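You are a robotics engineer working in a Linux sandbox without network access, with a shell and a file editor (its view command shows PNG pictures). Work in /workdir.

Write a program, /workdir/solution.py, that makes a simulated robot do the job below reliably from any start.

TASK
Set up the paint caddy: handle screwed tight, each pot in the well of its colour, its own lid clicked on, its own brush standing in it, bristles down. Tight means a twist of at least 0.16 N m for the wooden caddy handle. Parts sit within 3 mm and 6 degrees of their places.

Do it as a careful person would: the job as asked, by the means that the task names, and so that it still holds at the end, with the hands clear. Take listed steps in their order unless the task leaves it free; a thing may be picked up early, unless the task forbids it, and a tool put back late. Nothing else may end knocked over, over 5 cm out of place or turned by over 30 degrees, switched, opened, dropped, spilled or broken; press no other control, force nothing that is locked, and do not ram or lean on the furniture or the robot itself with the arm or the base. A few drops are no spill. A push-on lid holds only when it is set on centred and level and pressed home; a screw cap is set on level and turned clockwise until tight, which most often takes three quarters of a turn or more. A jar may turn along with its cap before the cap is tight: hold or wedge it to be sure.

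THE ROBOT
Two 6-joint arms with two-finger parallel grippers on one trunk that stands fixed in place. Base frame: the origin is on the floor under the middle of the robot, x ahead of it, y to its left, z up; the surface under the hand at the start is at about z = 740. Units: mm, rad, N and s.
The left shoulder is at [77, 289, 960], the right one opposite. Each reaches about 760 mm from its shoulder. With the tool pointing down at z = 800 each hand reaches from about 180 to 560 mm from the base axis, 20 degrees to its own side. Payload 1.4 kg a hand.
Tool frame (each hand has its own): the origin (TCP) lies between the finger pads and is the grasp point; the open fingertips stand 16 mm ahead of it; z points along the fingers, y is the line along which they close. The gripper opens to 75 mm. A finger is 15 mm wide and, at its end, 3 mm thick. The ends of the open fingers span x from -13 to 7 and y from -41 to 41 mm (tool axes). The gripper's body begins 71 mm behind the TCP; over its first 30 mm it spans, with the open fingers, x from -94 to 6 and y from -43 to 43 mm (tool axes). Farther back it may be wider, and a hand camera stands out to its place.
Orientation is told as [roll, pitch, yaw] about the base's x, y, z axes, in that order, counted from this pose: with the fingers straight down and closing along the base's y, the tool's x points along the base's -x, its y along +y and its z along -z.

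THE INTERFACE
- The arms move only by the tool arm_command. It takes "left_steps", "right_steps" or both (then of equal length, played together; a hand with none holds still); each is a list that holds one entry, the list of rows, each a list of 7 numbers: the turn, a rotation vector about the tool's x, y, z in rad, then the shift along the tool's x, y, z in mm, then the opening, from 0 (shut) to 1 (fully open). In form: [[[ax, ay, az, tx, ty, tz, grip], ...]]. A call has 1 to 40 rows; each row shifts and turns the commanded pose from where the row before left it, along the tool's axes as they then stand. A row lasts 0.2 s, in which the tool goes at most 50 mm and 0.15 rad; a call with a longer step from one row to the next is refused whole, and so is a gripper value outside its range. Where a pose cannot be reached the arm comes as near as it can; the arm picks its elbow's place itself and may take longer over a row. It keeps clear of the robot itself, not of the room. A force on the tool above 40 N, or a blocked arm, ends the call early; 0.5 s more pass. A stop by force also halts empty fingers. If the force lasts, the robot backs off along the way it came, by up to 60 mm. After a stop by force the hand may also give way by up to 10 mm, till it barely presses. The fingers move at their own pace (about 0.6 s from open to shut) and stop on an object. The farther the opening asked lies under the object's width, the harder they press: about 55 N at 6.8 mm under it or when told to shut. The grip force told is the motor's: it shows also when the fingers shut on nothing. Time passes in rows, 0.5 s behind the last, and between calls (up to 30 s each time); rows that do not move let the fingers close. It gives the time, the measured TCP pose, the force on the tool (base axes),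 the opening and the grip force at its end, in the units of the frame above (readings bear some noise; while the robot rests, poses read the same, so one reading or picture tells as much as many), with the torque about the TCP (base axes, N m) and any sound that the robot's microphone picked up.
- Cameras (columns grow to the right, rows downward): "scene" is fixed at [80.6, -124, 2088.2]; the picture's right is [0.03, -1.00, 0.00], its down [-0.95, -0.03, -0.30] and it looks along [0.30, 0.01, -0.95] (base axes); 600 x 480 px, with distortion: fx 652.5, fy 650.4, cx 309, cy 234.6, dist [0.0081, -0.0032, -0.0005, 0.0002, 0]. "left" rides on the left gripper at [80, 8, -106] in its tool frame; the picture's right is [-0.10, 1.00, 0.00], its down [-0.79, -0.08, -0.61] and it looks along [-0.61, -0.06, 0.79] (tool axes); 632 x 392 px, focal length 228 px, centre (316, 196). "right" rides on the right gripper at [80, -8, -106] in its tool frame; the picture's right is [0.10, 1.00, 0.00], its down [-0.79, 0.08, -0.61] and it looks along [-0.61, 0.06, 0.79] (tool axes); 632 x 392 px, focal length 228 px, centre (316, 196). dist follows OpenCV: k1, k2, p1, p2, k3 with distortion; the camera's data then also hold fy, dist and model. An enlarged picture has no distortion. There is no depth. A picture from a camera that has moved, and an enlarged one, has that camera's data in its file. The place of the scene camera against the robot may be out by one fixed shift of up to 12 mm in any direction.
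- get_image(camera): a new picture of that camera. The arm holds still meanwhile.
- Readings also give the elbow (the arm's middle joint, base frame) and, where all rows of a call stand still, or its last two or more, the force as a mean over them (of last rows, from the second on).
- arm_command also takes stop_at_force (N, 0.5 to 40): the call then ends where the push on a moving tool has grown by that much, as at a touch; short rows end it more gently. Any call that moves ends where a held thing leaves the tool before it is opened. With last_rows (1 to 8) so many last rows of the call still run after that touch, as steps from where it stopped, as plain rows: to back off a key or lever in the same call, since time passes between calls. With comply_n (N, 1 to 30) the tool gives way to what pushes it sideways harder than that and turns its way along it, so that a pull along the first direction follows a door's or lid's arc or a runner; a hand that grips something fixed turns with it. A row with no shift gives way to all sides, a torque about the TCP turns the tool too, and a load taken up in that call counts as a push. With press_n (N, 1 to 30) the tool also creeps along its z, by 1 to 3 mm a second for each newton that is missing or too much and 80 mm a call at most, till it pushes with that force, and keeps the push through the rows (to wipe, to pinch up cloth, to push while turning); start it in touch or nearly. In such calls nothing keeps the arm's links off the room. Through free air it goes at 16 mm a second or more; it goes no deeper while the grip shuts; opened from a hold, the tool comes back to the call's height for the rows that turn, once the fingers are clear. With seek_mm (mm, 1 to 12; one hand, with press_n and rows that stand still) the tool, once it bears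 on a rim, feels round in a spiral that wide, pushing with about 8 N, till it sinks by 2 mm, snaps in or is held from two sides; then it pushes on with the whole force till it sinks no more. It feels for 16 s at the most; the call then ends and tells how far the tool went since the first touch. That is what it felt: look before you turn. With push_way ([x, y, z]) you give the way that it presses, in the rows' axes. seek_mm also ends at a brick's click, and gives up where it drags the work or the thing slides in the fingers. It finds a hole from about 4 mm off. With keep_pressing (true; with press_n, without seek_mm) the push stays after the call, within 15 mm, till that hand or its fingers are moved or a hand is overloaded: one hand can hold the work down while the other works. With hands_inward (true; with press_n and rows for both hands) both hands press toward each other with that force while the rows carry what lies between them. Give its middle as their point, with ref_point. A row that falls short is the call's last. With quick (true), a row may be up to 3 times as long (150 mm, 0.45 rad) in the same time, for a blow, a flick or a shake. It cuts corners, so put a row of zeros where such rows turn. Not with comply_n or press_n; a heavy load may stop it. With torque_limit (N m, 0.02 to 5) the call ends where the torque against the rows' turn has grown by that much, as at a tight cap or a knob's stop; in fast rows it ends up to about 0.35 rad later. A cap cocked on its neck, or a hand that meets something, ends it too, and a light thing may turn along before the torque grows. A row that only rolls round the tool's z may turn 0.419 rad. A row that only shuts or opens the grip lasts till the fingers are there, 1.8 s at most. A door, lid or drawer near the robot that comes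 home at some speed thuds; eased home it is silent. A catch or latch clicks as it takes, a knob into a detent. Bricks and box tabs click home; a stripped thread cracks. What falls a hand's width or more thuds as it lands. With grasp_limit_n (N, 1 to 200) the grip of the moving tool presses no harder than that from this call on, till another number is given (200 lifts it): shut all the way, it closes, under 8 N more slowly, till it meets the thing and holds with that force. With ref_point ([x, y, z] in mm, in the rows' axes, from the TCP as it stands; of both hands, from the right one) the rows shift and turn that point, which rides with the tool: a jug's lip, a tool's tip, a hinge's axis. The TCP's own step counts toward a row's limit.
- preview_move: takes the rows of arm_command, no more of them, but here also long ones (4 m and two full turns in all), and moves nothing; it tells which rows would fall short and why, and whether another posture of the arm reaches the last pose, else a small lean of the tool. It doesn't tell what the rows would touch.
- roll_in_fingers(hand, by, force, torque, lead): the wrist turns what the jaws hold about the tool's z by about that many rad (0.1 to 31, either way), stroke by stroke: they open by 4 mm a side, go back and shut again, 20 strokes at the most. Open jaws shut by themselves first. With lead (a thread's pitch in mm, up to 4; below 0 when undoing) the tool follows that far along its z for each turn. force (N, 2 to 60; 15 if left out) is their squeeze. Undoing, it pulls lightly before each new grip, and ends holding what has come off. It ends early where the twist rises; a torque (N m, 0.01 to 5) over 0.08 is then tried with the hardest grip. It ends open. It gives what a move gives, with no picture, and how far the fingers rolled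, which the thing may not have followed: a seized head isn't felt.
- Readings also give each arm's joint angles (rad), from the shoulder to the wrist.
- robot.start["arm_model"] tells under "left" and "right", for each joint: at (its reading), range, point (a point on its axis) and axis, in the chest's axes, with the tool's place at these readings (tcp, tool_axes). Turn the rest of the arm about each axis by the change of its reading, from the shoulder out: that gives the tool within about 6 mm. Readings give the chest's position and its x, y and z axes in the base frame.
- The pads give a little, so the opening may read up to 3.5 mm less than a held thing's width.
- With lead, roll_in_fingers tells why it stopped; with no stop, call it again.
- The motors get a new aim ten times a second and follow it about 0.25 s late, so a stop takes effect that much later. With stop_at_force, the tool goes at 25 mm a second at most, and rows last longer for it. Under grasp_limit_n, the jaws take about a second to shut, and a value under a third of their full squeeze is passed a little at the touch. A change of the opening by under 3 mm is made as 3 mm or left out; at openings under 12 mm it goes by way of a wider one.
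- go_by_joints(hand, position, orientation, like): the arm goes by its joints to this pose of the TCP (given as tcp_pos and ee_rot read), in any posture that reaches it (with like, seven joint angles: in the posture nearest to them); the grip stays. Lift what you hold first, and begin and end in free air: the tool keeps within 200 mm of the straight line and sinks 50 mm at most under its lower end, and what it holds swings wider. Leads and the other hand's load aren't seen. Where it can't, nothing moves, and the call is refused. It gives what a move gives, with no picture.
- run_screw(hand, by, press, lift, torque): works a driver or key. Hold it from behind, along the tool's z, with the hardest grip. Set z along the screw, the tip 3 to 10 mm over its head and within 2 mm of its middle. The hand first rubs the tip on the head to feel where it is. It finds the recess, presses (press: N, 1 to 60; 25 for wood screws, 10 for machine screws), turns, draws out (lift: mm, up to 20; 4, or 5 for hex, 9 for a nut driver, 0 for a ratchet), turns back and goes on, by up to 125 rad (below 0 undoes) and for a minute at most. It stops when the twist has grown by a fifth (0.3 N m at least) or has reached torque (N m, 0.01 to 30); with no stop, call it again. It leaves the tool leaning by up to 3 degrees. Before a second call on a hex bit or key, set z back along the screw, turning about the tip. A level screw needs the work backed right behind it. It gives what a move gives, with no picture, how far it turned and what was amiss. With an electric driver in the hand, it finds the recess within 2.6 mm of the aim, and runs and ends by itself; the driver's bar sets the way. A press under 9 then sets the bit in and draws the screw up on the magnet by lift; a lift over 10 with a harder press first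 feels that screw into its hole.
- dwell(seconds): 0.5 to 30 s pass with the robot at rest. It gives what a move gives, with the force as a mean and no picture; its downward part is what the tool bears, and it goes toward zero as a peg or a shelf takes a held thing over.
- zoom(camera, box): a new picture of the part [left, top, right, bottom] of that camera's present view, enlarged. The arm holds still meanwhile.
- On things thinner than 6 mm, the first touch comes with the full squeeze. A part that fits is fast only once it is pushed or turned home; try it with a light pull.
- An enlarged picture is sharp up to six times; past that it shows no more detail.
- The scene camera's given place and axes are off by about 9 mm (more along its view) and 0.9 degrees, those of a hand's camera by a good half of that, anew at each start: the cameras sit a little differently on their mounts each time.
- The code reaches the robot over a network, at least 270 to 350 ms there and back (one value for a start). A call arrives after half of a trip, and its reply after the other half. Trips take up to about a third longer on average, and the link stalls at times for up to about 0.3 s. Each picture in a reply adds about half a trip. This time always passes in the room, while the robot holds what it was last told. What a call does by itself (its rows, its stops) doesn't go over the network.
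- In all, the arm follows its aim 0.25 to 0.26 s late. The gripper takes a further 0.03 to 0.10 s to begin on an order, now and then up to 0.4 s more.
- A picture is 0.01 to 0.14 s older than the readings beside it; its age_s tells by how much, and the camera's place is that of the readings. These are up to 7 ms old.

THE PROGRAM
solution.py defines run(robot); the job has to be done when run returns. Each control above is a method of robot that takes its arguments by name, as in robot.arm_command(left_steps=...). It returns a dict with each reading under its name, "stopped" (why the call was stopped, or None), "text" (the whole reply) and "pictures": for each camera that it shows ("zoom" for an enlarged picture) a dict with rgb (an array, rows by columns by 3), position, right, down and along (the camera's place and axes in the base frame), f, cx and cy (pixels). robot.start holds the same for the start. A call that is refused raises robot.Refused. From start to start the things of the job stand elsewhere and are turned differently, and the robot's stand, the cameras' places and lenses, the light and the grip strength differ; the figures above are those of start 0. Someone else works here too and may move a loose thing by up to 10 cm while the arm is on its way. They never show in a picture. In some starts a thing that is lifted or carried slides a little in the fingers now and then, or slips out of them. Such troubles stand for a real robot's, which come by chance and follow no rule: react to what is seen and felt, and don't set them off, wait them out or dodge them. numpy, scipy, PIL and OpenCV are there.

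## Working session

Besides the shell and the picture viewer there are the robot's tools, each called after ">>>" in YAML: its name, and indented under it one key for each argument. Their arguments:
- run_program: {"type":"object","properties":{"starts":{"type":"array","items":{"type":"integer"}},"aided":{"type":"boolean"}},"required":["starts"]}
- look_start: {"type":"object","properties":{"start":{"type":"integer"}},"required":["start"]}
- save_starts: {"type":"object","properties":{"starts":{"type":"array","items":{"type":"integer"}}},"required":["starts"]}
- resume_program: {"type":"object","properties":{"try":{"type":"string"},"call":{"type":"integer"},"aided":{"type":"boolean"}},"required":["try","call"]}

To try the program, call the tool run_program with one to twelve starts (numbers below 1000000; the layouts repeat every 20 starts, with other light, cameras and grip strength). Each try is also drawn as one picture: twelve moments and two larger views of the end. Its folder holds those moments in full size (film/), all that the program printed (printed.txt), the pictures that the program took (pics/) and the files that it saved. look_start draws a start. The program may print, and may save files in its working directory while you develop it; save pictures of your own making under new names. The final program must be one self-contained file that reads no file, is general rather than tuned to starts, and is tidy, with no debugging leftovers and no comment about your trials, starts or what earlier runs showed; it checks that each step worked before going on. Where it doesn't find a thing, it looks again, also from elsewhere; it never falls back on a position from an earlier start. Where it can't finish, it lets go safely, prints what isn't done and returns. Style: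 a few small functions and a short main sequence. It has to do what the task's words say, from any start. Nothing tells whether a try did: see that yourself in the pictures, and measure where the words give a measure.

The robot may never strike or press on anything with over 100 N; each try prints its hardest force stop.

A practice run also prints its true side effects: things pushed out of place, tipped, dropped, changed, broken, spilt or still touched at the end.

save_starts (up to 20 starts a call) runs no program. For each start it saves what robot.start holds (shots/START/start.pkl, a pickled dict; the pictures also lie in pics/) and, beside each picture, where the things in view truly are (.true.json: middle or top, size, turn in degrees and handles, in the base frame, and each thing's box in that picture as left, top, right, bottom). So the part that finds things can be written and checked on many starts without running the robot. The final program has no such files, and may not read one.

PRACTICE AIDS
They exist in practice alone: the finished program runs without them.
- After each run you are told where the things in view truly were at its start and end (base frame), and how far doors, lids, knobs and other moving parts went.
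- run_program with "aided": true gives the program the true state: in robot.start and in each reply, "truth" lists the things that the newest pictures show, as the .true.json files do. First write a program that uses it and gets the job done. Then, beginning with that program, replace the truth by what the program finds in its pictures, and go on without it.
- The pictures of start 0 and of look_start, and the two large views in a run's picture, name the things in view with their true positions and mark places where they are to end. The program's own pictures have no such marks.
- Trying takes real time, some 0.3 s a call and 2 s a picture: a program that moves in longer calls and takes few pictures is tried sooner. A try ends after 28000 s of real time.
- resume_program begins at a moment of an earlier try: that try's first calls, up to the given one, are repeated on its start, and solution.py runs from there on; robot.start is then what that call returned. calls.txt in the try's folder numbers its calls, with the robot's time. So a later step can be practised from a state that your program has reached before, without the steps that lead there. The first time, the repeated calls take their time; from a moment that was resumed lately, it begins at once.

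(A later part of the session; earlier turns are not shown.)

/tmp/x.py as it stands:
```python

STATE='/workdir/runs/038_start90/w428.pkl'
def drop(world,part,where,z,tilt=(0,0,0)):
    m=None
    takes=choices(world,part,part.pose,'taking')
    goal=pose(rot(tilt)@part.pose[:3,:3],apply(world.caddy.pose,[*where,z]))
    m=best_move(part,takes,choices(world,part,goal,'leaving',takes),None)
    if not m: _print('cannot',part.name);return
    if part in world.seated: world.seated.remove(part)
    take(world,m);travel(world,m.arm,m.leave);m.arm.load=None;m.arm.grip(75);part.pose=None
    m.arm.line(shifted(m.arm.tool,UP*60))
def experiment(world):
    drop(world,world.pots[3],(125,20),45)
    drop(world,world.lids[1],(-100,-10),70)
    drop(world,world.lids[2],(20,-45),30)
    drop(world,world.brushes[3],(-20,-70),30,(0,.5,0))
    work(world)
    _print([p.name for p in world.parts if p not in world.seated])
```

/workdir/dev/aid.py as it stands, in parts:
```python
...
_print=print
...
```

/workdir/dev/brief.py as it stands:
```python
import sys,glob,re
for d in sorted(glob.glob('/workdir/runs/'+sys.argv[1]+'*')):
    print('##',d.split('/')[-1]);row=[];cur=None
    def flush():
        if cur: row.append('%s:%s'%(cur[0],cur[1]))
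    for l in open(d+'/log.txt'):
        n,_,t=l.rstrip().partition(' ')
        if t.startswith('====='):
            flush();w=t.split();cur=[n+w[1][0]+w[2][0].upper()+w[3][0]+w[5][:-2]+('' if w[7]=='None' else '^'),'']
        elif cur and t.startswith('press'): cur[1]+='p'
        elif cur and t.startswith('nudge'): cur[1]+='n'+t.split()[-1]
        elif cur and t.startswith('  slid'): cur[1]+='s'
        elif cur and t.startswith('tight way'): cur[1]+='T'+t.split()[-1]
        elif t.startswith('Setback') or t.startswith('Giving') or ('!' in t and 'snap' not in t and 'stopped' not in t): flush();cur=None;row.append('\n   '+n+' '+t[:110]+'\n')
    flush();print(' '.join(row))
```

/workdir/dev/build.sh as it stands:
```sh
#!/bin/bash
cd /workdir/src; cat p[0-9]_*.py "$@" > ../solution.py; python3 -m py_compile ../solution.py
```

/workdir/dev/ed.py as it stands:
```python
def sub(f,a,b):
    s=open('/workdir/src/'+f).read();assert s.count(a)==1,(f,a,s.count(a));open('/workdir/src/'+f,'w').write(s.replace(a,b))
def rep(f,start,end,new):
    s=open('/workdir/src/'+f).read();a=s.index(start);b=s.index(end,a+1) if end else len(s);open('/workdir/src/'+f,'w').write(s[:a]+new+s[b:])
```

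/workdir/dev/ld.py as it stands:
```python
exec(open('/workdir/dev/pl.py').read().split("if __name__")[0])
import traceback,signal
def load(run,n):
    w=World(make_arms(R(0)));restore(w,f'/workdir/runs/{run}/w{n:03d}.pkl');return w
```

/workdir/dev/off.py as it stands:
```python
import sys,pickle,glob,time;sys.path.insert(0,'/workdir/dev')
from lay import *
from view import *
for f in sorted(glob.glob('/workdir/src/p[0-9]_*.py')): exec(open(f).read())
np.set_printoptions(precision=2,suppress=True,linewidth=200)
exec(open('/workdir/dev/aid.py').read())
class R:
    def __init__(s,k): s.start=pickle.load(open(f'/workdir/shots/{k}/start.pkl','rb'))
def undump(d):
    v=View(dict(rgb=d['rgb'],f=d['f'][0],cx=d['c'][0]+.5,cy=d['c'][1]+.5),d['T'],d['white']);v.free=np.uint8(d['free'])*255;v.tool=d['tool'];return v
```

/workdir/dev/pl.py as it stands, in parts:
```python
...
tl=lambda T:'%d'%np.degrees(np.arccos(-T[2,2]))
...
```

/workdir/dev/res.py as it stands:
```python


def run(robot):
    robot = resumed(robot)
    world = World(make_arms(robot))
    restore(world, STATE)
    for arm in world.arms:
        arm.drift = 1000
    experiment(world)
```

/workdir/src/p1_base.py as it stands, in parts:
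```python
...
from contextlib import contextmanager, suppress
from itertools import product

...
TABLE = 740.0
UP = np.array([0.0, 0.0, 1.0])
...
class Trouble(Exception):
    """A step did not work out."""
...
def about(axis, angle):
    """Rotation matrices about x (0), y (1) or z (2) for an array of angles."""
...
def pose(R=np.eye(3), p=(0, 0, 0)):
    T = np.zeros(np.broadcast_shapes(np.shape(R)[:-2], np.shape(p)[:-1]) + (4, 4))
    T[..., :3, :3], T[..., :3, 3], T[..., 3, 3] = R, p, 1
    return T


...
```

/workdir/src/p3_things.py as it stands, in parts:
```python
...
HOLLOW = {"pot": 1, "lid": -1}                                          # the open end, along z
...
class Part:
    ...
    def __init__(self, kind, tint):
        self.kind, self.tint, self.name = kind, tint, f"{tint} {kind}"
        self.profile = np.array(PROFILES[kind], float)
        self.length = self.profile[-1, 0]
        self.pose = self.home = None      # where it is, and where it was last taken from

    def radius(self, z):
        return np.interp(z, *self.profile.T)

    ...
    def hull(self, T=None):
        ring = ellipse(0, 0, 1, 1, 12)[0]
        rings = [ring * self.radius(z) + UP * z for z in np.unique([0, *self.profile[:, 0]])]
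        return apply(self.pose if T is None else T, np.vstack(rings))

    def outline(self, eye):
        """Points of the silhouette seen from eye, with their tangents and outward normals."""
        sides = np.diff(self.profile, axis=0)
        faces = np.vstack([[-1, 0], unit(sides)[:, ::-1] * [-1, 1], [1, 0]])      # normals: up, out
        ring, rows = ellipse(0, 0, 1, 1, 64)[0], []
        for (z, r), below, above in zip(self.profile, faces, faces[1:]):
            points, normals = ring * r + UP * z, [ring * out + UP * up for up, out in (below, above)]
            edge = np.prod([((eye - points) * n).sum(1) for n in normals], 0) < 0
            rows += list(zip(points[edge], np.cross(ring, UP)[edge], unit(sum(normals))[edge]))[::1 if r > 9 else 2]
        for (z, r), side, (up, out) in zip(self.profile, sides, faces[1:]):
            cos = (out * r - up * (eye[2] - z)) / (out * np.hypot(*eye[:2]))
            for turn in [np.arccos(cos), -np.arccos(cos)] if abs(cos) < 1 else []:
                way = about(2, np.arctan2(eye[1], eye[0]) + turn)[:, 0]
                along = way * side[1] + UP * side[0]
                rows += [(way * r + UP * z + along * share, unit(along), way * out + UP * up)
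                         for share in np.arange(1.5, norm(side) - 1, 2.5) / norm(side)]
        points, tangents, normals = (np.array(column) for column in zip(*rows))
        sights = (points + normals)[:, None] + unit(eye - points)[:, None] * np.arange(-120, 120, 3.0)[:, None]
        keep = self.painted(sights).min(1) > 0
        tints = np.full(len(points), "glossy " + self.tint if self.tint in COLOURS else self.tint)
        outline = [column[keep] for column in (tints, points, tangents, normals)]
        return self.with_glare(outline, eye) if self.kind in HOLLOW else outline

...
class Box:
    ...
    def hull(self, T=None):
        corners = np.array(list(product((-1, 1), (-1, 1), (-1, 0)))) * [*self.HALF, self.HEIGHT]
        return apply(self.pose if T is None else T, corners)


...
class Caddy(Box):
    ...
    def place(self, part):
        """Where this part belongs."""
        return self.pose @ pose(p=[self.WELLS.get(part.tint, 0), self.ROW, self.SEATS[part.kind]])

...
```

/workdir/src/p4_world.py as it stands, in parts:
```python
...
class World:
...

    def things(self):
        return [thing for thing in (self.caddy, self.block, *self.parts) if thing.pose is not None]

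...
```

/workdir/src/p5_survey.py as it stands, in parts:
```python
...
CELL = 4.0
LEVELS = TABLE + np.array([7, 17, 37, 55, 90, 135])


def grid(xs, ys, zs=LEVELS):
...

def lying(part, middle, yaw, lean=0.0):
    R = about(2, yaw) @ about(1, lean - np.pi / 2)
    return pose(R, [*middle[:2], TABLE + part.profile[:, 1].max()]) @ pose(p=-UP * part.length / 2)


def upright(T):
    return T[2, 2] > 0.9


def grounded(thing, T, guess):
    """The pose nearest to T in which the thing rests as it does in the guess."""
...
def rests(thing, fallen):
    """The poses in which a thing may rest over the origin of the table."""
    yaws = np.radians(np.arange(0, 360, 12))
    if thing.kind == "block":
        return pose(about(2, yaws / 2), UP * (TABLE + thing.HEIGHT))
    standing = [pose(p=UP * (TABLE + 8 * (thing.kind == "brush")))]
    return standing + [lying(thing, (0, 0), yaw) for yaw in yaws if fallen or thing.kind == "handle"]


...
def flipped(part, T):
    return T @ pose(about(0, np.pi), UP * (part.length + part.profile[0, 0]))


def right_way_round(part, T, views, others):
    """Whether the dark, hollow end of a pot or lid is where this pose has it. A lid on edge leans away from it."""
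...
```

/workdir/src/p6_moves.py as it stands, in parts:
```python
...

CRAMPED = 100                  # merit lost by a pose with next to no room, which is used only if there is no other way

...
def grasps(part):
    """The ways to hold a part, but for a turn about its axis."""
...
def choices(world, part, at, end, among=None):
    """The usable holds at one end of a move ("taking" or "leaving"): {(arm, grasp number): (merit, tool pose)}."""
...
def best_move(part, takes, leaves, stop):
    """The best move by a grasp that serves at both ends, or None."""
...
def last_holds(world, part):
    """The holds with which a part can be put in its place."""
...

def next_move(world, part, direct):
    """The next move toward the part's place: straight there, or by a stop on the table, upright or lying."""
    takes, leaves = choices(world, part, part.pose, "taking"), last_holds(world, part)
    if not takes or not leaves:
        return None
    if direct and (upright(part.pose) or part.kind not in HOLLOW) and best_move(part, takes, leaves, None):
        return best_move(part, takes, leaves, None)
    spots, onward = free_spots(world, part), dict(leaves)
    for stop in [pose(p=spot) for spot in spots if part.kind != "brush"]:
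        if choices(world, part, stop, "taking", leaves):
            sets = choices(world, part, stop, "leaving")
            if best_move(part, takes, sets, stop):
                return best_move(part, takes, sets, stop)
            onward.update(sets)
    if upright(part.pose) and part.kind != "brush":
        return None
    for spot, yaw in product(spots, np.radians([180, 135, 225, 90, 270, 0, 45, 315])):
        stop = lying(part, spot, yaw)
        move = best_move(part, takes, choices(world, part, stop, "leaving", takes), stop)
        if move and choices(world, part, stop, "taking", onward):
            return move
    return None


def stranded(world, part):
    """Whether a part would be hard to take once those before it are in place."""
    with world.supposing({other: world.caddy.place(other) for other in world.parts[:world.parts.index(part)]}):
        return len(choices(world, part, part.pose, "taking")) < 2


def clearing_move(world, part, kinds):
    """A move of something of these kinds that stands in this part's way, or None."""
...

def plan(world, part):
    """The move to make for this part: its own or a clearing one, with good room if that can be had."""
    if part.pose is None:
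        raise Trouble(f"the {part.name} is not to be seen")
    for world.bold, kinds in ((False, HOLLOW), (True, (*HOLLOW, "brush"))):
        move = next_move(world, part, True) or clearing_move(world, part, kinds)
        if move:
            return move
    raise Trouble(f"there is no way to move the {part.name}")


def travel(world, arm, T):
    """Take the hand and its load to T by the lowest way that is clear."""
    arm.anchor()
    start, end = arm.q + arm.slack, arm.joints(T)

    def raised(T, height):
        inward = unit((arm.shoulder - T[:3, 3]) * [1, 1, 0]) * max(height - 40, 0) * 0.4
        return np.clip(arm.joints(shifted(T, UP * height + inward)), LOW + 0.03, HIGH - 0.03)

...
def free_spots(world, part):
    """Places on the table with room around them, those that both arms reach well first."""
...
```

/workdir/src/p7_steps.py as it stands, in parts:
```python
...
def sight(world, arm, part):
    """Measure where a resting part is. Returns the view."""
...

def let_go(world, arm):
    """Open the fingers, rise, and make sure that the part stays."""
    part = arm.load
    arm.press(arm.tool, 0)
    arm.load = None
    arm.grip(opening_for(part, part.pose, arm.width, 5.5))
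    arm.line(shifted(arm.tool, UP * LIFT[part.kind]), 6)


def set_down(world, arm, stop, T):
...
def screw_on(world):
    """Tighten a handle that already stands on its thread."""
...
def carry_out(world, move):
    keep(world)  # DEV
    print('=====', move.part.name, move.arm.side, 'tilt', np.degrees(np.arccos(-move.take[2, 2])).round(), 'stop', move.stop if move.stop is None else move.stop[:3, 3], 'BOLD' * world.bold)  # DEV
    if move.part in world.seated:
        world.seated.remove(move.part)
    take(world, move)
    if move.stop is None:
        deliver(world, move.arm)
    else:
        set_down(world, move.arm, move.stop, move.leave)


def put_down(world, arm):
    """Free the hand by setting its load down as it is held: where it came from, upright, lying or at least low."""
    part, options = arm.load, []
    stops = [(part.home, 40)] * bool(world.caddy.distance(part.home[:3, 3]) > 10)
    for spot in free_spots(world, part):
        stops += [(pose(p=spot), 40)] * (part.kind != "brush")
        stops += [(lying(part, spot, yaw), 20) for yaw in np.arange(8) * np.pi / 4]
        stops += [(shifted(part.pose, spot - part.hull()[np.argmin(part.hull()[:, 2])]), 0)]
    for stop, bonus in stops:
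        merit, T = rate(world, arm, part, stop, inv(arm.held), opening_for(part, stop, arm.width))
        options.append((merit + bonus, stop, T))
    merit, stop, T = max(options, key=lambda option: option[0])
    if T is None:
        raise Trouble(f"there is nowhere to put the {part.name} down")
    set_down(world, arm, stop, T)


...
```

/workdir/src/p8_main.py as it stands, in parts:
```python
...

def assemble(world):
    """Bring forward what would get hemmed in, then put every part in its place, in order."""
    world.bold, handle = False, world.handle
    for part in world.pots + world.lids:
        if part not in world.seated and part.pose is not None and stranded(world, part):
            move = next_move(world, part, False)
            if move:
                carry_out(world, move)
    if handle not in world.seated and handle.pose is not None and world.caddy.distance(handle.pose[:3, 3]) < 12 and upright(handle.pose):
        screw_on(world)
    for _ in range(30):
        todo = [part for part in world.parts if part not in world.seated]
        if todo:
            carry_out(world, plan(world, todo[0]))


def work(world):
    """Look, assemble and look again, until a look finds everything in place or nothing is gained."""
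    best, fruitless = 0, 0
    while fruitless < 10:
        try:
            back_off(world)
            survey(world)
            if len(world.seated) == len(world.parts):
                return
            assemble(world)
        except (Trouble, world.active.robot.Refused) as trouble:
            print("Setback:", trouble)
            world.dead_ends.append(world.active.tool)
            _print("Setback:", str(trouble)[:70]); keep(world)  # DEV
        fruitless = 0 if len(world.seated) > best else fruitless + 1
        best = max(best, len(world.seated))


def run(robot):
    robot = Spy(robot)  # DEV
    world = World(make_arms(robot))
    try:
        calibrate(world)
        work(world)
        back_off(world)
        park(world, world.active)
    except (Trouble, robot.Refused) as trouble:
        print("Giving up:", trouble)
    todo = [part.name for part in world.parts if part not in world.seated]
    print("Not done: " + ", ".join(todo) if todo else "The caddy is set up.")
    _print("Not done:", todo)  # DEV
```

```bash
cd /workdir; cp -r src src_old5; cat > /tmp/e.py <<'EOF'
exec(open('/workdir/dev/ed.py').read())
sub('p3_things.py','''        self.pose = self.home = None      # where it is, and where it was last taken from
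''','''        self.pose = self.home = None      # where it is, and where it was last taken from
        self.stops = []                   # where it has been set down on its way
''')
sub('p3_things.py','''    def outline(self, eye):
        parts = []
''','''    def bears(self, part):
        """Whether a part is known to reach over its top."""
        return part.pose is not None and (abs(part.hull(inv(self.pose) @ part.pose)[:, :2]) < self.HALF).all(1).any()

    def outline(self, eye):
        parts = []
''')
sub('p4_world.py','''    def things(self):
''','''    def todo(self):
        return [part for part in self.parts if part not in self.seated]

    def things(self):
''')
sub('p5_survey.py','''def lying(part, middle, yaw, lean=0.0):
''','''def lying(part, middle, yaw, lean=None):
    lean = LEAN.get(part.kind, 0) if lean is None else lean
''')
sub('p5_survey.py','''LEVELS = TABLE + np.array([7, 17, 37, 55, 90, 135])
''','''LEVELS = TABLE + np.array([7, 17, 37, 55, 90, 135])
LEAN = {"lid": -0.12}          # a lid on edge leans toward its top
''')
sub('p5_survey.py','''[lying(thing, (0, 0), yaw) for yaw in yaws if''','''[lying(thing, (0, 0), yaw, 0) for yaw in yaws if''')
rep('p6_moves.py','def next_move','def stranded','''def next_move(world, part, direct):
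    """The next move toward the part's place: straight there, or by a new stop on the table, upright or lying."""
    takes, leaves = choices(world, part, part.pose, "taking"), last_holds(world, part)
    if not takes or not leaves:
        return None
    if direct and (upright(part.pose) or part.kind not in HOLLOW) and best_move(part, takes, leaves, None):
        return best_move(part, takes, leaves, None)

    def new(stop):
        return not any(norm((stop - old)[:3, 3]) < 25 and stop[:3, 2] @ old[:3, 2] > 0.9 for old in part.stops[-4:])

    spots, onward = free_spots(world, part), dict(leaves)
    for stop in [pose(p=spot) for spot in spots if part.kind != "brush"]:
        if choices(world, part, stop, "taking", leaves):
            sets = choices(world, part, stop, "leaving")
            if new(stop) and best_move(part, takes, sets, stop):
                return best_move(part, takes, sets, stop)
            onward.update(sets)
    if upright(part.pose) and part.kind != "brush":
        return None
    yaws = np.radians([180, 135, 225, 90, 270, 0, 45, 315])
    for stop in filter(new, (lying(part, spot, yaw) for spot, yaw in product(spots, yaws))):
        move = best_move(part, takes, choices(world, part, stop, "leaving", takes), stop)
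        if move and choices(world, part, stop, "taking", onward):
            return move
    return None


''')
rep('p6_moves.py','def plan(','def travel','''def plan(world, part, direct):
    """The move to make for this part: its own or a clearing one, with good room if that can be had."""
    if part.pose is None:
        raise Trouble(f"the {part.name} is not to be seen")
    for world.bold, kinds in ((False, HOLLOW), (True, (*HOLLOW, "brush"))):
        move = next_move(world, part, direct) or clearing_move(world, part, kinds)
        if move:
            return move
    raise Trouble(f"there is no way to move the {part.name}")


''')
sub('p7_steps.py','''        set_down(world, move.arm, move.stop, move.leave)
''','''        move.part.stops.append(move.stop)
        set_down(world, move.arm, move.stop, move.leave)
''')
rep('p8_main.py','def assemble','def work','''def bring_forward(world):
    """Set down in the open the pots and lids that would get hemmed in."""
    world.bold = False
    for part in world.todo()[1:]:
        if part.kind in HOLLOW and part.pose is not None and stranded(world, part):
            move = next_move(world, part, False)
            if move:
                carry_out(world, move)


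def assemble(world):
    """Put every part in its place, in order. A later part that lies on the caddy is taken off first."""
    handle, blocked = world.handle, None
    if handle not in world.seated and world.caddy.bears(handle) and upright(handle.pose):
        if norm((handle.pose - world.caddy.place(handle))[:3, 3]) < 12:
            screw_on(world)
    for _ in range(30):
        todo = world.todo()
        if todo:
            part = blocked or next(filter(world.caddy.bears, todo[1:]), todo[0])
            move = plan(world, part, part is todo[0])
            carry_out(world, move)
            blocked = None if move.part is part else part


''')
sub('p8_main.py','''            if len(world.seated) == len(world.parts):
                return
            assemble(world)''','''            if not world.todo():
                return
            bring_forward(world)
            assemble(world)''')
sub('p8_main.py','''    todo = [part.name for part in world.parts if part not in world.seated]
''','''    todo = [part.name for part in world.todo()]
''')
EOF
python3 /tmp/e.py; dev/build.sh ../dev/aid.py; cat dev/pl.py; grep -n "plan(" dev/*.py
```

```text
exec(open('/workdir/dev/off.py').read())
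tl=lambda T:'%d'%np.degrees(np.arccos(-T[2,2]))
def make(s,seed):
    w=World(make_arms(R(s)));from_truth(w,truth(s));rng=np.random.default_rng(seed)
    if seed:
        d=np.r_[rng.normal(0,4,2),0]
        for t in w.things(): t.pose=shifted(t.pose,d+np.r_[rng.normal(0,1,2),0])
        for a in w.arms: a.errors=rng.normal(0,1,18)*np.r_[[.002,.006,.006,.025,.025,.03],[2]*3,[0]*3,.1,[0,0,2],[.003,.015]]
    return w
if __name__=='__main__':
  for s in map(int,sys.argv[3:]):
   for seed in eval(sys.argv[2]):
    w=make(s,seed);o=[];t0=time.time()
    far=np.min([norm(np.array([w.caddy.place(p)[:2,3] for p in w.pots])-[60,300*k],axis=1) for k in (1,-1)],0).max()
    def do(m):
        o.append(m.part.tint[0]+m.part.kind[0].upper()+m.arm.side[0]+tl(m.take)+('' if m.stop is None else '^' if upright(m.stop) else '_')+'!'*w.bold)
        if m.part in w.seated: w.seated.remove(m.part)
        if m.stop is None: w.seated.append(m.part);m.part.pose=w.caddy.place(m.part)
        else: m.part.pose=m.stop
    carry_out=lambda w,m:do(m)
    w.parts=w.parts[:int(sys.argv[1])]
    try: assemble(w)
    except Trouble as e: o.append('FAIL '+str(e))
    _print(s,seed,round(far),*o,round(time.time()-t0,1),flush=True)
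dev/e6.py:5:        arm,A,B=plan(world,arms.values(),h,h.pose,world.caddy.place(h))
dev/e8.py:5:        arm,g,S=stroke_plan(world);leaves={(arm,g):(0,S[0])}
dev/final_038.py:1184:def plan(world, part):
dev/final_038.py:1592:            carry_out(world, plan(world, todo[0]))
```

```bash
cd /workdir; sed -i 's/try: assemble(w)/try: bring_forward(w);assemble(w)/' dev/pl.py; cat > /tmp/t.py <<'EOF'
exec(open('/workdir/dev/ld.py').read())
for n in (1381,1401,1913):
    w=load('039_start90',n);o=[];t0=time.time()
    def do(m):
        o.append(m.part.tint[0]+m.part.kind[0].upper()+m.arm.side[0]+tl(m.take)+('' if m.stop is None else ('^' if upright(m.stop) else '_')+str(m.stop[:2,3].round()))+'!'*w.bold)
        if m.part in w.seated: w.seated.remove(m.part)
        if m.stop is None: w.seated.append(m.part);m.part.pose=w.caddy.place(m.part)
        else: m.part.pose=m.stop;m.part.stops.append(m.stop)
    carry_out=lambda w,m:do(m)
    try: assemble(w)
    except Trouble as e: o.append('FAIL '+str(e))
    _print(n,*o,round(time.time()-t0,1),flush=True)
EOF
python3 /tmp/t.py
```

```text
Still running in the background as job /tmp/bash_jobs.1000/d9656f210ebb (pid 16475).
```

```bash
cat /tmp/bash_jobs.1000/d9656f210ebb/stdout /tmp/bash_jobs.1000/d9656f210ebb/stderr; top -bn1 | head -12
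```

```text
top - 01:24:49 up 11:03,  0 users,  load average: 1.00, 0.89, 0.69
Tasks: 82 total, 2 running, 80 sleep, 0 d-sleep, 0 stopped, 0 zombie
%Cpu(s): 50.0 us,  0.0 sy,  0.0 ni, 50.0 id,  0.0 wa,  0.0 hi,  0.0 si,  0.0 st 
MiB Mem :   3984.7 total,   3554.2 free,    429.4 used,    250.3 buff/cache     
MiB Swap:      0.0 total,      0.0 free,      0.0 used.   3555.4 avail Mem 

  PID USER      PR  NI    VIRT    RES    SHR S  %CPU  %MEM     TIME+ COMMAND
16479 agent     20   0  494900 108048  46624 R  99.2   2.6   9:39.81 python3.13
    1 root      10 -10   66892  14304   9888 S   5.0   0.4   4:10.55 process_a+
    2 root      20   0       0      0      0 S   0.0   0.0   0:00.00 kthreadd
    3 root      20   0       0      0      0 S   0.0   0.0   0:00.00 pool_work+
    4 root       0 -20       0      0      0 I   0.0   0.0   0:00.00 kworker/R+
```

```bash
kill -- -$(cat /tmp/bash_jobs.1000/d9656f210ebb/pid); cd /workdir; cat > /tmp/t.py <<'EOF'
exec(open('/workdir/dev/ld.py').read())
w=load('039_start90',1401);part=w.lids[2]
G=grasps(part)
def nm(key): 
    g=G[key[1]];return key[0].side[0]+'%d/%d'%(g.pose[2,3].round(),np.degrees(np.arctan2(-g.pose[0,2],-g.pose[2,2])).round())
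_print(len(G))
for t in w.things(): _print(t.name,t.pose[:3,3].round(),end='; ')
spots=free_spots(w,part);_print(np.array(spots))
for w.bold in (False,True):
  t0=time.time();onward={}
  for spot in spots[:4]:
    s=choices(w,part,pose(p=spot),'leaving');onward.update(s)
    _print(spot,[nm(k) for k in s if abs(G[k[1]].pose[2,2])<0.85],round(time.time()-t0,1))
  for spot in spots[:2]:
    for yaw in (180,135,225,90,270,0,45,315):
        s=choices(w,part,lying(part,spot,np.radians(yaw)),'taking')
        _print('  ',spot,yaw,[nm(k) for k in s if G[k[1]].pose[2,2]<-0.35],round(time.time()-t0,1))
EOF
timeout 500 python3 /tmp/t.py
```

```text
159
caddy [473. 104. 773.]; brush block [ 502. -240.  788.]; brown handle [479. 104. 773.]; red pot [469. 241. 749.]; yellow pot [475. 166. 749.]; green pot [484.  42. 748.]; blue pot [490. -32. 748.]; red lid [469. 241. 801.]; yellow lid [475. 166. 801.]; green lid [322.   4. 769.]; blue lid [603. 297. 740.]; red brush [ 504. -218.  748.]; yellow brush [ 498. -264.  748.]; green brush [ 492. -309.  748.]; blue brush [382. 105. 748.]; [[ 330.    0.  740.]
 [ 350.  -60.  740.]
 [ 370.   40.  740.]
 [ 370. -120.  740.]
 [ 310.  340.  740.]
 [ 330.   80.  740.]
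 [ 410. -160.  740.]
 [ 350.  380.  740.]]
[330.   0. 740.] ['l21/38', 'l24/38', 'l20/-38', 'l19/-45', 'l27/38', 'l23/-38', 'l22/-45', 'r21/38', 'r24/38', 'r20/-38', 'r19/-45', 'r27/38', 'r23/-38', 'r22/-45'] 1.7
[350. -60. 740.] ['l21/38', 'l24/38', 'l20/-38', 'l19/-45', 'l27/38', 'l23/-38', 'l22/-45', 'r21/38', 'r24/38', 'r20/-38', 'r19/-45', 'r27/38', 'r23/-38', 'r22/-45'] 3.2
[370.  40. 740.] ['l21/38', 'l24/38', 'l20/-38', 'l19/-45', 'l27/38', 'l23/-38', 'l22/-45', 'r21/38', 'r24/38', 'r20/-38', 'r19/-45', 'r27/38', 'r23/-38', 'r22/-45'] 4.7
[ 370. -120.  740.] ['l21/38', 'l24/38', 'l20/-38', 'l19/-45', 'l27/38', 'l23/-38', 'l22/-45', 'r21/38', 'r24/38', 'r20/-38', 'r19/-45', 'r27/38', 'r23/-38', 'r22/-45'] 6.0
   [330.   0. 740.] 180 [] 7.0
   [330.   0. 740.] 135 ['r19/67', 'r20/60', 'r20/52', 'r20/45', 'r14/-68', 'r21/67', 'r22/60', 'r22/52', 'r23/45', 'r16/-60', 'r15/-68', 'r23/67', 'r24/60', 'r25/52', 'r26/45', 'r19/-60', 'r17/-68', 'r14/67', 'r15/60', 'r16/52', 'r17/45', 'r10/-60', 'r8/-68'] 8.2
   [330.   0. 740.] 225 ['l19/67', 'l20/60', 'l21/67', 'l22/60', 'l23/67', 'l24/60', 'l17/-68', 'l14/67', 'l15/60', 'l8/-68'] 9.4
   [330.   0. 740.] 90 ['l14/-68', 'l15/-68', 'l17/-68', 'l8/-68', 'r19/67', 'r20/60', 'r20/52', 'r20/45', 'r21/67', 'r22/60', 'r22/52', 'r23/45', 'r23/67', 'r24/60', 'r25/52', 'r26/45', 'r14/67', 'r15/60', 'r16/52', 'r17/45'] 10.3
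   [330.   0. 740.] 270 ['l19/67', 'l20/60', 'l20/52', 'l20/45', 'l21/67', 'l22/60', 'l22/52', 'l23/45', 'l23/67', 'l24/60', 'l25/52', 'l26/45', 'l14/67', 'l15/60', 'l16/52', 'l17/45', 'r15/-68', 'r17/-68', 'r8/-68'] 11.3
   [330.   0. 740.] 0 ['l8/-68', 'r8/-68'] 12.3
   [330.   0. 740.] 45 ['l19/67', 'l20/60', 'l20/52', 'l15/-53', 'l14/-60', 'l14/-68', 'l21/67', 'l22/60', 'l22/52', 'l18/-53', 'l16/-60', 'l15/-68', 'l23/67', 'l24/60', 'l25/52', 'l20/-53', 'l19/-60', 'l17/-68', 'l14/67', 'l15/60', 'l16/52', 'l11/-53', 'l10/-60', 'l8/-68', 'r19/67', 'r20/60', 'r20/52', 'r20/45', 'r21/67', 'r22/60', 'r22/52', 'r23/45', 'r23/67', 'r24/60', 'r25/52', 'r26/45', 'r14/67', 'r15/60', 'r16/52', 'r17/45'] 13.5
   [330.   0. 740.] 315 ['l19/67', 'l20/60', 'l20/52', 'l20/45', 'l21/67', 'l22/60', 'l22/52', 'l23/45', 'l23/67', 'l24/60', 'l25/52', 'l26/45', 'l14/67', 'l15/60', 'l16/52', 'l17/45', 'r19/67', 'r20/60', 'r20/52', 'r15/-53', 'r14/-60', 'r14/-68', 'r21/67', 'r22/60', 'r22/52', 'r18/-53', 'r16/-60', 'r15/-68', 'r23/67', 'r24/60', 'r25/52', 'r20/-53', 'r19/-60', 'r17/-68', 'r14/67', 'r15/60', 'r16/52', 'r11/-53', 'r10/-60', 'r8/-68'] 14.8
   [350. -60. 740.] 180 [] 15.8
   [350. -60. 740.] 135 ['r19/67', 'r20/60', 'r14/-60', 'r14/-68', 'r21/67', 'r22/60', 'r16/-60', 'r15/-68', 'r23/67', 'r24/60', 'r19/-60', 'r17/-68', 'r14/67', 'r15/60', 'r11/-53', 'r10/-60', 'r8/-68'] 17.1
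   [350. -60. 740.] 225 ['l21/67', 'l15/-68', 'l23/67', 'l17/-68', 'l14/67', 'l8/-68'] 18.3
   [350. -60. 740.] 90 ['r19/67', 'r20/60', 'r20/52', 'r20/45', 'r14/-60', 'r14/-68', 'r21/67', 'r22/60', 'r22/52', 'r23/45', 'r18/-53', 'r16/-60', 'r15/-68', 'r23/67', 'r24/60', 'r25/52', 'r26/45', 'r20/-53', 'r19/-60', 'r17/-68', 'r14/67', 'r15/60', 'r16/52', 'r17/45', 'r10/-60', 'r8/-68'] 19.4
   [350. -60. 740.] 270 ['l19/67', 'l20/60', 'l20/52', 'l20/45', 'l21/67', 'l22/60', 'l22/52', 'l23/45', 'l23/67', 'l24/60', 'l25/52', 'l26/45', 'l14/67', 'l15/60', 'l16/52', 'l17/45', 'r14/-68', 'r16/-60', 'r15/-68', 'r17/-68', 'r10/-60', 'r8/-68'] 20.4
   [350. -60. 740.] 0 ['l19/67', 'l20/60', 'l21/67', 'l22/60', 'l23/67', 'l17/-68', 'l14/67', 'l15/60', 'l16/52', 'l8/-68', 'r19/67', 'r20/60', 'r21/67', 'r22/60', 'r23/67', 'r14/67', 'r15/60', 'r16/52'] 21.5
   [350. -60. 740.] 45 ['l19/67', 'l20/60', 'l20/52', 'l14/-60', 'l14/-68', 'l21/67', 'l22/60', 'l22/52', 'l18/-53', 'l16/-60', 'l15/-68', 'l23/67', 'l24/60', 'l20/-53', 'l19/-60', 'l17/-68', 'l14/67', 'l15/60', 'l16/52', 'l11/-53', 'l10/-60', 'l8/-68', 'r19/67', 'r20/60', 'r20/52', 'r20/45', 'r21/67', 'r22/60', 'r22/52', 'r23/45', 'r23/67', 'r24/60', 'r25/52', 'r26/45', 'r14/67', 'r15/60', 'r16/52', 'r17/45'] 22.7
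   [350. -60. 740.] 315 ['l19/67', 'l20/60', 'l20/52', 'l20/45', 'l21/67', 'l22/60', 'l22/52', 'l23/45', 'l23/67', 'l24/60', 'l25/52', 'l26/45', 'l14/67', 'l15/60', 'l16/52', 'l17/45', 'r19/67', 'r20/60', 'r20/52', 'r20/45', 'r15/-53', 'r14/-60', 'r14/-68', 'r21/67', 'r22/60', 'r22/52', 'r23/45', 'r18/-53', 'r16/-60', 'r15/-68', 'r23/67', 'r24/60', 'r25/52', 'r26/45', 'r20/-53', 'r19/-60', 'r17/-68', 'r14/67', 'r15/60', 'r16/52', 'r17/45', 'r11/-53', 'r10/-60', 'r8/-68'] 23.9
[330.   0. 740.] ['l21/38', 'l24/38', 'l20/-38', 'l19/-45', 'l27/38', 'l23/-38', 'l22/-45', 'r21/38', 'r24/38', 'r20/-38', 'r19/-45', 'r27/38', 'r23/-38', 'r22/-45'] 1.6
[350. -60. 740.] ['l21/38', 'l24/38', 'l20/-38', 'l19/-45', 'l27/38', 'l23/-38', 'l22/-45', 'r21/38', 'r24/38', 'r20/-38', 'r19/-45', 'r27/38', 'r23/-38', 'r22/-45'] 3.2
[370.  40. 740.] ['l21/38', 'l24/38', 'l20/-38', 'l19/-45', 'l27/38', 'l23/-38', 'l22/-45', 'r21/38', 'r24/38', 'r20/-38', 'r19/-45', 'r27/38', 'r23/-38', 'r22/-45'] 4.6
[ 370. -120.  740.] ['l21/38', 'l24/38', 'l20/-38', 'l19/-45', 'l27/38', 'l23/-38', 'l22/-45', 'r21/38', 'r24/38', 'r20/-38', 'r19/-45', 'r27/38', 'r23/-38', 'r22/-45'] 6.0
   [330.   0. 740.] 180 ['l8/-68', 'r14/-68', 'r15/-68', 'r8/-68'] 7.0
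   [330.   0. 740.] 135 ['r19/67', 'r20/60', 'r20/52', 'r20/45', 'r14/-60', 'r14/-68', 'r21/67', 'r22/60', 'r22/52', 'r23/45', 'r16/-60', 'r15/-68', 'r23/67', 'r24/60', 'r25/52', 'r26/45', 'r19/-60', 'r17/-68', 'r14/67', 'r15/60', 'r16/52', 'r17/45', 'r10/-60', 'r8/-68'] 8.3
   [330.   0. 740.] 225 ['l19/67', 'l20/60', 'l14/-68', 'l21/67', 'l22/60', 'l22/52', 'l15/-68', 'l23/67', 'l24/60', 'l25/52', 'l17/-68', 'l14/67', 'l15/60', 'l16/52', 'l8/-68'] 9.6
   [330.   0. 740.] 90 ['l14/-68', 'l15/-68', 'l17/-68', 'l8/-68', 'r19/67', 'r20/60', 'r20/52', 'r20/45', 'r21/67', 'r22/60', 'r22/52', 'r23/45', 'r23/67', 'r24/60', 'r25/52', 'r26/45', 'r14/67', 'r15/60', 'r16/52', 'r17/45'] 10.6
   [330.   0. 740.] 270 ['l19/67', 'l20/60', 'l20/52', 'l20/45', 'l21/67', 'l22/60', 'l22/52', 'l23/45', 'l23/67', 'l24/60', 'l25/52', 'l26/45', 'l14/67', 'l15/60', 'l16/52', 'l17/45', 'r14/-68', 'r15/-68', 'r17/-68', 'r8/-68'] 11.7
   [330.   0. 740.] 0 ['l14/-68', 'l15/-68', 'l14/67', 'l8/-68', 'r14/-68', 'r15/-68', 'r17/-68', 'r14/67', 'r8/-68'] 12.7
   [330.   0. 740.] 45 ['l19/67', 'l20/60', 'l20/52', 'l15/-53', 'l14/-60', 'l14/-68', 'l21/67', 'l22/60', 'l22/52', 'l18/-53', 'l16/-60', 'l15/-68', 'l23/67', 'l24/60', 'l25/52', 'l20/-53', 'l19/-60', 'l17/-68', 'l14/67', 'l15/60', 'l16/52', 'l11/-53', 'l10/-60', 'l8/-68', 'r19/67', 'r20/60', 'r20/52', 'r20/45', 'r21/67', 'r22/60', 'r22/52', 'r23/45', 'r23/67', 'r24/60', 'r25/52', 'r26/45', 'r14/67', 'r15/60', 'r16/52', 'r17/45'] 14.0
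   [330.   0. 740.] 315 ['l19/67', 'l20/60', 'l20/52', 'l20/45', 'l21/67', 'l22/60', 'l22/52', 'l23/45', 'l23/67', 'l24/60', 'l25/52', 'l26/45', 'l14/67', 'l15/60', 'l16/52', 'l17/45', 'r19/67', 'r20/60', 'r20/52', 'r15/-53', 'r14/-60', 'r14/-68', 'r21/67', 'r22/60', 'r22/52', 'r18/-53', 'r16/-60', 'r15/-68', 'r23/67', 'r24/60', 'r25/52', 'r20/-53', 'r19/-60', 'r17/-68', 'r14/67', 'r15/60', 'r16/52', 'r11/-53', 'r10/-60', 'r8/-68'] 15.3
   [350. -60. 740.] 180 ['r8/-68'] 16.2
   [350. -60. 740.] 135 ['r19/67', 'r20/60', 'r14/-60', 'r14/-68', 'r21/67', 'r22/60', 'r16/-60', 'r15/-68', 'r23/67', 'r24/60', 'r19/-60', 'r17/-68', 'r14/67', 'r15/60', 'r11/-53', 'r10/-60', 'r8/-68'] 17.4
   [350. -60. 740.] 225 ['l14/-68', 'l21/67', 'l15/-68', 'l23/67', 'l19/-60', 'l17/-68', 'l14/67', 'l15/60', 'l10/-60', 'l8/-68'] 18.5
   [350. -60. 740.] 90 ['r19/67', 'r20/60', 'r20/52', 'r20/45', 'r15/-53', 'r14/-60', 'r14/-68', 'r21/67', 'r22/60', 'r22/52', 'r23/45', 'r18/-53', 'r16/-60', 'r15/-68', 'r23/67', 'r24/60', 'r25/52', 'r26/45', 'r20/-53', 'r19/-60', 'r17/-68', 'r14/67', 'r15/60', 'r16/52', 'r17/45', 'r11/-53', 'r10/-60', 'r8/-68'] 19.6
   [350. -60. 740.] 270 ['l19/67', 'l20/60', 'l20/52', 'l20/45', 'l21/67', 'l22/60', 'l22/52', 'l23/45', 'l23/67', 'l24/60', 'l25/52', 'l26/45', 'l14/67', 'l15/60', 'l16/52', 'l17/45', 'r14/-68', 'r16/-60', 'r15/-68', 'r19/-60', 'r17/-68', 'r10/-60', 'r8/-68'] 20.6
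   [350. -60. 740.] 0 ['l19/67', 'l20/60', 'l20/52', 'l20/45', 'l14/-68', 'l21/67', 'l22/60', 'l22/52', 'l16/-60', 'l15/-68', 'l23/67', 'l24/60', 'l19/-60', 'l17/-68', 'l14/67', 'l15/60', 'l16/52', 'l17/45', 'l8/-68', 'r19/67', 'r20/60', 'r20/52', 'r20/45', 'r21/67', 'r22/60', 'r22/52', 'r23/67', 'r24/60', 'r14/67', 'r15/60', 'r16/52', 'r17/45'] 21.5
   [350. -60. 740.] 45 ['l19/67', 'l20/60', 'l20/52', 'l14/-60', 'l14/-68', 'l21/67', 'l22/60', 'l22/52', 'l18/-53', 'l16/-60', 'l15/-68', 'l23/67', 'l24/60', 'l25/52', 'l20/-53', 'l19/-60', 'l17/-68', 'l14/67', 'l15/60', 'l16/52', 'l11/-53', 'l10/-60', 'l8/-68', 'r19/67', 'r20/60', 'r20/52', 'r20/45', 'r21/67', 'r22/60', 'r22/52', 'r23/45', 'r23/67', 'r24/60', 'r25/52', 'r26/45', 'r14/67', 'r15/60', 'r16/52', 'r17/45'] 22.7
   [350. -60. 740.] 315 ['l19/67', 'l20/60', 'l20/52', 'l20/45', 'l21/67', 'l22/60', 'l22/52', 'l23/45', 'l23/67', 'l24/60', 'l25/52', 'l26/45', 'l14/67', 'l15/60', 'l16/52', 'l17/45', 'r19/67', 'r20/60', 'r20/52', 'r20/45', 'r15/-53', 'r14/-60', 'r14/-68', 'r21/67', 'r22/60', 'r22/52', 'r23/45', 'r18/-53', 'r16/-60', 'r15/-68', 'r23/67', 'r24/60', 'r25/52', 'r26/45', 'r20/-53', 'r19/-60', 'r17/-68', 'r14/67', 'r15/60', 'r16/52', 'r17/45', 'r11/-53', 'r10/-60', 'r8/-68'] 23.9
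```

```bash
cd /workdir; for d in runs/03[3-8]_*; do n=$(grep -c "slipped" $d/log.txt 2>/dev/null); if [ "${n:-0}" != 0 ]; then echo "$d slips $n: $(grep -E "found .*(fallen|perched)|found .* -1.0 " $d/log.txt | grep -v handle | sed -E 's/ +found //; s/\[.*\] (-?[0-9.]+) \(.*\)/\1/' | tr '\n' ';' | cut -c1-200)"; fi; done; ls -d runs/03[3-8]_* | wc -l
```

```text
runs/036_start69 slips 2: 
runs/036_start76 slips 1: #625green lid -1.0;
runs/037_start85 slips 1: 
runs/038_start119 slips 2: 
runs/038_start87 slips 2: 
runs/038_start98 slips 2: 
25
```

```bash
cd /workdir; cat > /tmp/e.py <<'EOF'
exec(open('/workdir/dev/ed.py').read())
rep('p6_moves.py','def next_move','def stranded','''def upright_stops(world, part, leaves):
    """The stops from which a pot or lid can go to its place. A fallen one may be let go a little tipped."""
    for spot in free_spots(world, part) if part.kind != "brush" else []:
        if choices(world, part, pose(p=spot), "taking", leaves):
            yield pose(p=spot)
            for yaw in YAWS if part.kind in HOLLOW and not upright(part.pose) else []:
                yield pose(about(2, yaw) @ about(1, 0.3), spot + UP * 0.3 * part.radius(0))


def next_move(world, part, direct):
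    """The next move toward the part's place: straight there, or by a new stop on the table, upright or lying."""
    takes, leaves = choices(world, part, part.pose, "taking"), last_holds(world, part)
    if not takes or not leaves:
        return None
    if direct and (upright(part.pose) or part.kind not in HOLLOW) and best_move(part, takes, leaves, None):
        return best_move(part, takes, leaves, None)

    def new(stop):
        return not any(norm((stop - old)[:3, 3]) < 25 and stop[:3, 2] @ old[:3, 2] > 0.9 for old in part.stops[-4:])

    onward = {} if part.kind in HOLLOW else dict(leaves)
    for stop in islice(filter(new, upright_stops(world, part, leaves)), 18):
        sets = choices(world, part, stop, "leaving")
        if best_move(part, takes, sets, stop):
            return best_move(part, takes, sets, stop)
        onward.update(sets)
    if upright(part.pose) and part.kind != "brush" or not onward:
        return None
    for stop in filter(new, (lying(part, spot, yaw) for spot, yaw in product(free_spots(world, part), YAWS))):
        move = best_move(part, takes, choices(world, part, stop, "leaving", takes), stop)
        if move and len(choices(world, part, stop, "taking", onward)) > (not world.bold):
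            return move
    return None


''')
sub('p6_moves.py','''CRAMPED = 100 ''','''YAWS = np.radians([180, 135, 225, 90, 270, 0, 45, 315])
CRAMPED = 100 ''')
sub('p1_base.py','from itertools import product','from itertools import islice, product')
sub('p7_steps.py','''    let_go(world, arm)
    part.pose = grounded(part, part.pose, stop)
    view = sight(world, arm, part)
    part.pose = grounded(part, part.pose, stop)
    if part.kind in HOLLOW and upright(stop) and not upright(part.home):
        part.pose = part.pose if right_way_round(part, part.pose, [view], []) else flipped(part, part.pose)
''','''    let_go(world, arm)
    standing = part.kind in HOLLOW and upright(stop)
    rest = pose(p=UP * TABLE) if standing else stop
    part.pose = grounded(part, part.pose, rest)
    view = sight(world, arm, part)
    part.pose = grounded(part, part.pose, rest)
    if standing and not upright(part.home) and not right_way_round(part, part.pose, [view], []):
        part.pose = flipped(part, part.pose)
''')
sub('p7_steps.py','for yaw in np.arange(8) * np.pi / 4]','for yaw in YAWS]')
EOF
python3 /tmp/e.py; dev/build.sh ../dev/aid.py; cat > /tmp/t.py <<'EOF'
exec(open('/workdir/dev/ld.py').read())
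for n in (1381,1401,1913):
    w=load('039_start90',n);o=[];t0=time.time()
    def do(m):
        o.append(m.part.tint[0]+m.part.kind[0].upper()+m.arm.side[0]+tl(m.take)+('' if m.stop is None else ('^' if upright(m.stop) else '_')+str(m.stop[:2,3].round())+'%.2f'%m.stop[2,2])+'!'*w.bold)
        _print(o[-1],round(time.time()-t0),flush=True,end=' | ')
        if m.part in w.seated: w.seated.remove(m.part)
        if m.stop is None: w.seated.append(m.part);m.part.pose=w.caddy.place(m.part)
        else: m.part.pose=pose(p=[*m.stop[:2,3],740]) if upright(m.stop) else m.stop;m.part.stops.append(m.stop)
    carry_out=lambda w,m:do(m)
    try: assemble(w)
    except Trouble as e: _print('FAIL '+str(e))
    _print()
EOF
timeout 560 python3 /tmp/t.py
```

```text
gLl37_[322.   8.]-0.12 30 | gLr40^[330.   0.]0.96 36 | gLl15 39 | bLl22 40 | rBl59 42 | yBr52 44 | gBr37 46 | bBl15 48 | 
gLr41^[330.   0.]0.96 6 | gLl15 9 | bLl22 11 | rBl59 13 | yBr52 14 | gBr37 17 | bBl15 18 | 
gLr41^[330.   0.]0.96 6 | gLl15 8 | bLl22 10 | rBl59 12 | yBr52 14 | gBr37 16 | bBl14 17 | 
```

```bash
cd /workdir; dev/build.sh ../dev/aid.py ../dev/res.py /tmp/x.py
```

```text
(no output)
```

>>> resume_program:
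  try: "038_start90"
  call: 428
  aided: true

```text
start 90: the program ran to its end; ended at 2542 s after 621 calls; force stops 0; side effects: none; picture: runs/040_start90/film.png
truly, at the start (base frame, mm): paint caddy middle [463.0, 111.0, 764.0], turned -85.0 degrees; red paint pot middle [494.0, 466.0, 771.0], turned -97.0 degrees; red chubby brush middle [498.0, -217.0, 822.0], turned -98.0 degrees; yellow paint pot middle [682.0, 419.0, 771.0], turned 130.0 degrees; yellow chubby brush middle [491.0, -263.0, 822.0], turned -98.0 degrees; green paint pot middle [349.0, 215.0, 771.0], turned -180.0 degrees; green chubby brush middle [485.0, -308.0, 822.0], turned -98.0 degrees; blue paint pot middle [587.0, 85.0, 771.0], turned -84.0 degrees; blue chubby brush middle [504.0, -172.0, 822.0], turned -98.0 degrees; wooden caddy handle middle [609.0, -238.0, 757.0], turned -35.0 degrees; red funnel lid middle [596.0, -32.0, 751.0], turned 135.0 degrees; yellow funnel lid middle [330.0, 328.0, 751.0], turned 63.0 degrees; green funnel lid middle [331.0, 107.0, 751.0], turned -112.0 degrees; blue funnel lid middle [597.0, 297.0, 751.0], turned -67.0 degrees; brush block middle [494.0, -240.0, 764.0], turned -98.0 degrees
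truly, at the end (base frame, mm): paint caddy middle [463.0, 108.0, 764.0], turned -85.0 degrees; red paint pot middle [456.0, 246.0, 779.0], turned -128.0 degrees; yellow paint pot middle [463.0, 170.0, 779.0], turned 64.0 degrees; yellow chubby brush middle [491.0, -263.0, 822.0], turned -98.0 degrees; green paint pot middle [475.0, 48.0, 779.0], turned 138.0 degrees; green chubby brush middle [485.0, -308.0, 822.0], turned -98.0 degrees; blue paint pot middle [496.0, -12.0, 803.0], turned -115.0 degrees; blue chubby brush middle [356.0, 184.0, 747.0], turned 12.0 degrees; wooden caddy handle middle [469.0, 109.0, 827.0], turned -149.0 degrees; red funnel lid middle [596.0, -32.0, 751.0], turned 135.0 degrees; yellow funnel lid middle [364.0, -20.0, 751.0], turned 98.0 degrees; green funnel lid middle [354.0, 76.0, 751.0], turned -20.0 degrees; blue funnel lid middle [597.0, 297.0, 751.0], turned -67.0 degrees; brush block middle [494.0, -240.0, 764.0], turned -98.0 degrees; leaflet middle [787.0, 26.0, 873.0], turned -91.0 degrees
Setback: the blue pot is not where it was
Setback: the blue pot is not where it was
Setback: the blue pot is not where it was
Setback: the blue pot is not where it was
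Setback: the blue pot is not where it was
Setback: the blue pot is not where it was
Setback: the blue pot is not where it was
Setback: the blue pot is not where it was
Setback: the blue pot is not where it was
Setback: the blue pot is not where it was
Setback: the blue pot is not where it was
['blue pot', 'red lid', 'yellow lid', 'green lid', 'blue lid', 'red brush', 'yellow brush', 'green brush', 'blue brush']
```

```bash
cd /workdir; python3 dev/brief.py 040 | head -20; grep -E "blue pot" runs/040_start90/log.txt | cut -c1-200 | head -20; ls runs/040_start90/d*see_blue_pot* | head -3
```

```text
## 040_start90
#103yLl16^: #121bPr38^: 
   #125 Setback: the blue pot is not where it was
 #172bPr38^: 
   #175 Setback: the blue pot is not where it was
 #222bPr38^: 
   #224 Setback: the blue pot is not where it was
 #271bPr38^: 
   #274 Setback: the blue pot is not where it was
 #321bPr38^: 
   #323 Setback: the blue pot is not where it was
 #371bPr38^: 
   #373 Setback: the blue pot is not where it was
 #420bPr38^: 
   #422 Setback: the blue pot is not where it was
 #470bPr38^: 
   #472 Setback: the blue pot is not where it was
 #519bPr38^: 
   #522 Setback: the blue pot is not where it was
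 #569bPr38^: 
#7 see blue pot 66 1.0 [ 1.5  0.4 -1.3] [487.8 -28.9 777.9] ([481.0, -28.0, 779.0], -103.0, 0)
#9 see blue pot 66 1.0 [-1.4  0.1  0.4] [487.6 -27.7 778.3] ([481.0, -28.0, 779.0], -103.0, 0)
#14 held blue pot 80 1.0 [-0.9  0.2  1.4] [-0.7 -0. ] [487.6 -26.3 822.8] 0.2 ([482.0, -27.0, 825.0], -103.0, 0)
#103 locate blue pot [(0.48, 196, 0.36), (0.39, 208, 0.68), (0.19, 196, 0.35), (0.18, 57, 0.1), (0.17, 28, 0.06)]
#103   round blue pot -1.18
#103   found blue pot [502.9 -12.3 771. ] -1.0 ([496.0, -12.0, 803.0], -115.0, 0) standing
#121 ===== blue pot right tilt 38.0 stop [ 388.1 -181.9  764. ] 
#125 see blue pot 32 0.5 [ 1.   3.7 -0.5] [503.9 -16.  771.5] ([496.0, -12.0, 803.0], -115.0, 0)
#125 Setback: the blue pot is not where it was
#172 locate blue pot [(0.49, 205, 0.37), (0.38, 201, 0.66), (0.2, 66, 0.12), (0.19, 159, 0.28), (0.17, 35, 0.07)]
#172   round blue pot -1.33
#172   found blue pot [502.3 -12.7 771. ] -1.0 ([496.0, -12.0, 803.0], -115.0, 0) standing
#172 ===== blue pot right tilt 38.0 stop [ 388.1 -181.9  764. ] 
#175 see blue pot 30 0.47 [0.9 3.7 0.2] [503.3 -16.3 770.8] ([496.0, -12.0, 803.0], -115.0, 0)
#175 Setback: the blue pot is not where it was
#222 locate blue pot [(0.49, 165, 0.32), (0.37, 162, 0.68), (0.21, 76, 0.15), (0.19, 105, 0.2), (0.17, 36, 0.06)]
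#222   round blue pot -1.21
#222   found blue pot [502.7 -12.6 771. ] -1.0 ([496.0, -12.0, 803.0], -115.0, 0) standing
#222 ===== blue pot right tilt 38.0 stop [ 388.1 -181.9  764. ] 
#224 see blue pot 32 0.5 [0.4 4.1 0.2] [503.1 -16.6 770.8] ([496.0, -12.0, 803.0], -115.0, 0)
runs/040_start90/d007_see_blue_pot.jpg
runs/040_start90/d009_see_blue_pot.jpg
runs/040_start90/d125_see_blue_pot.jpg
```

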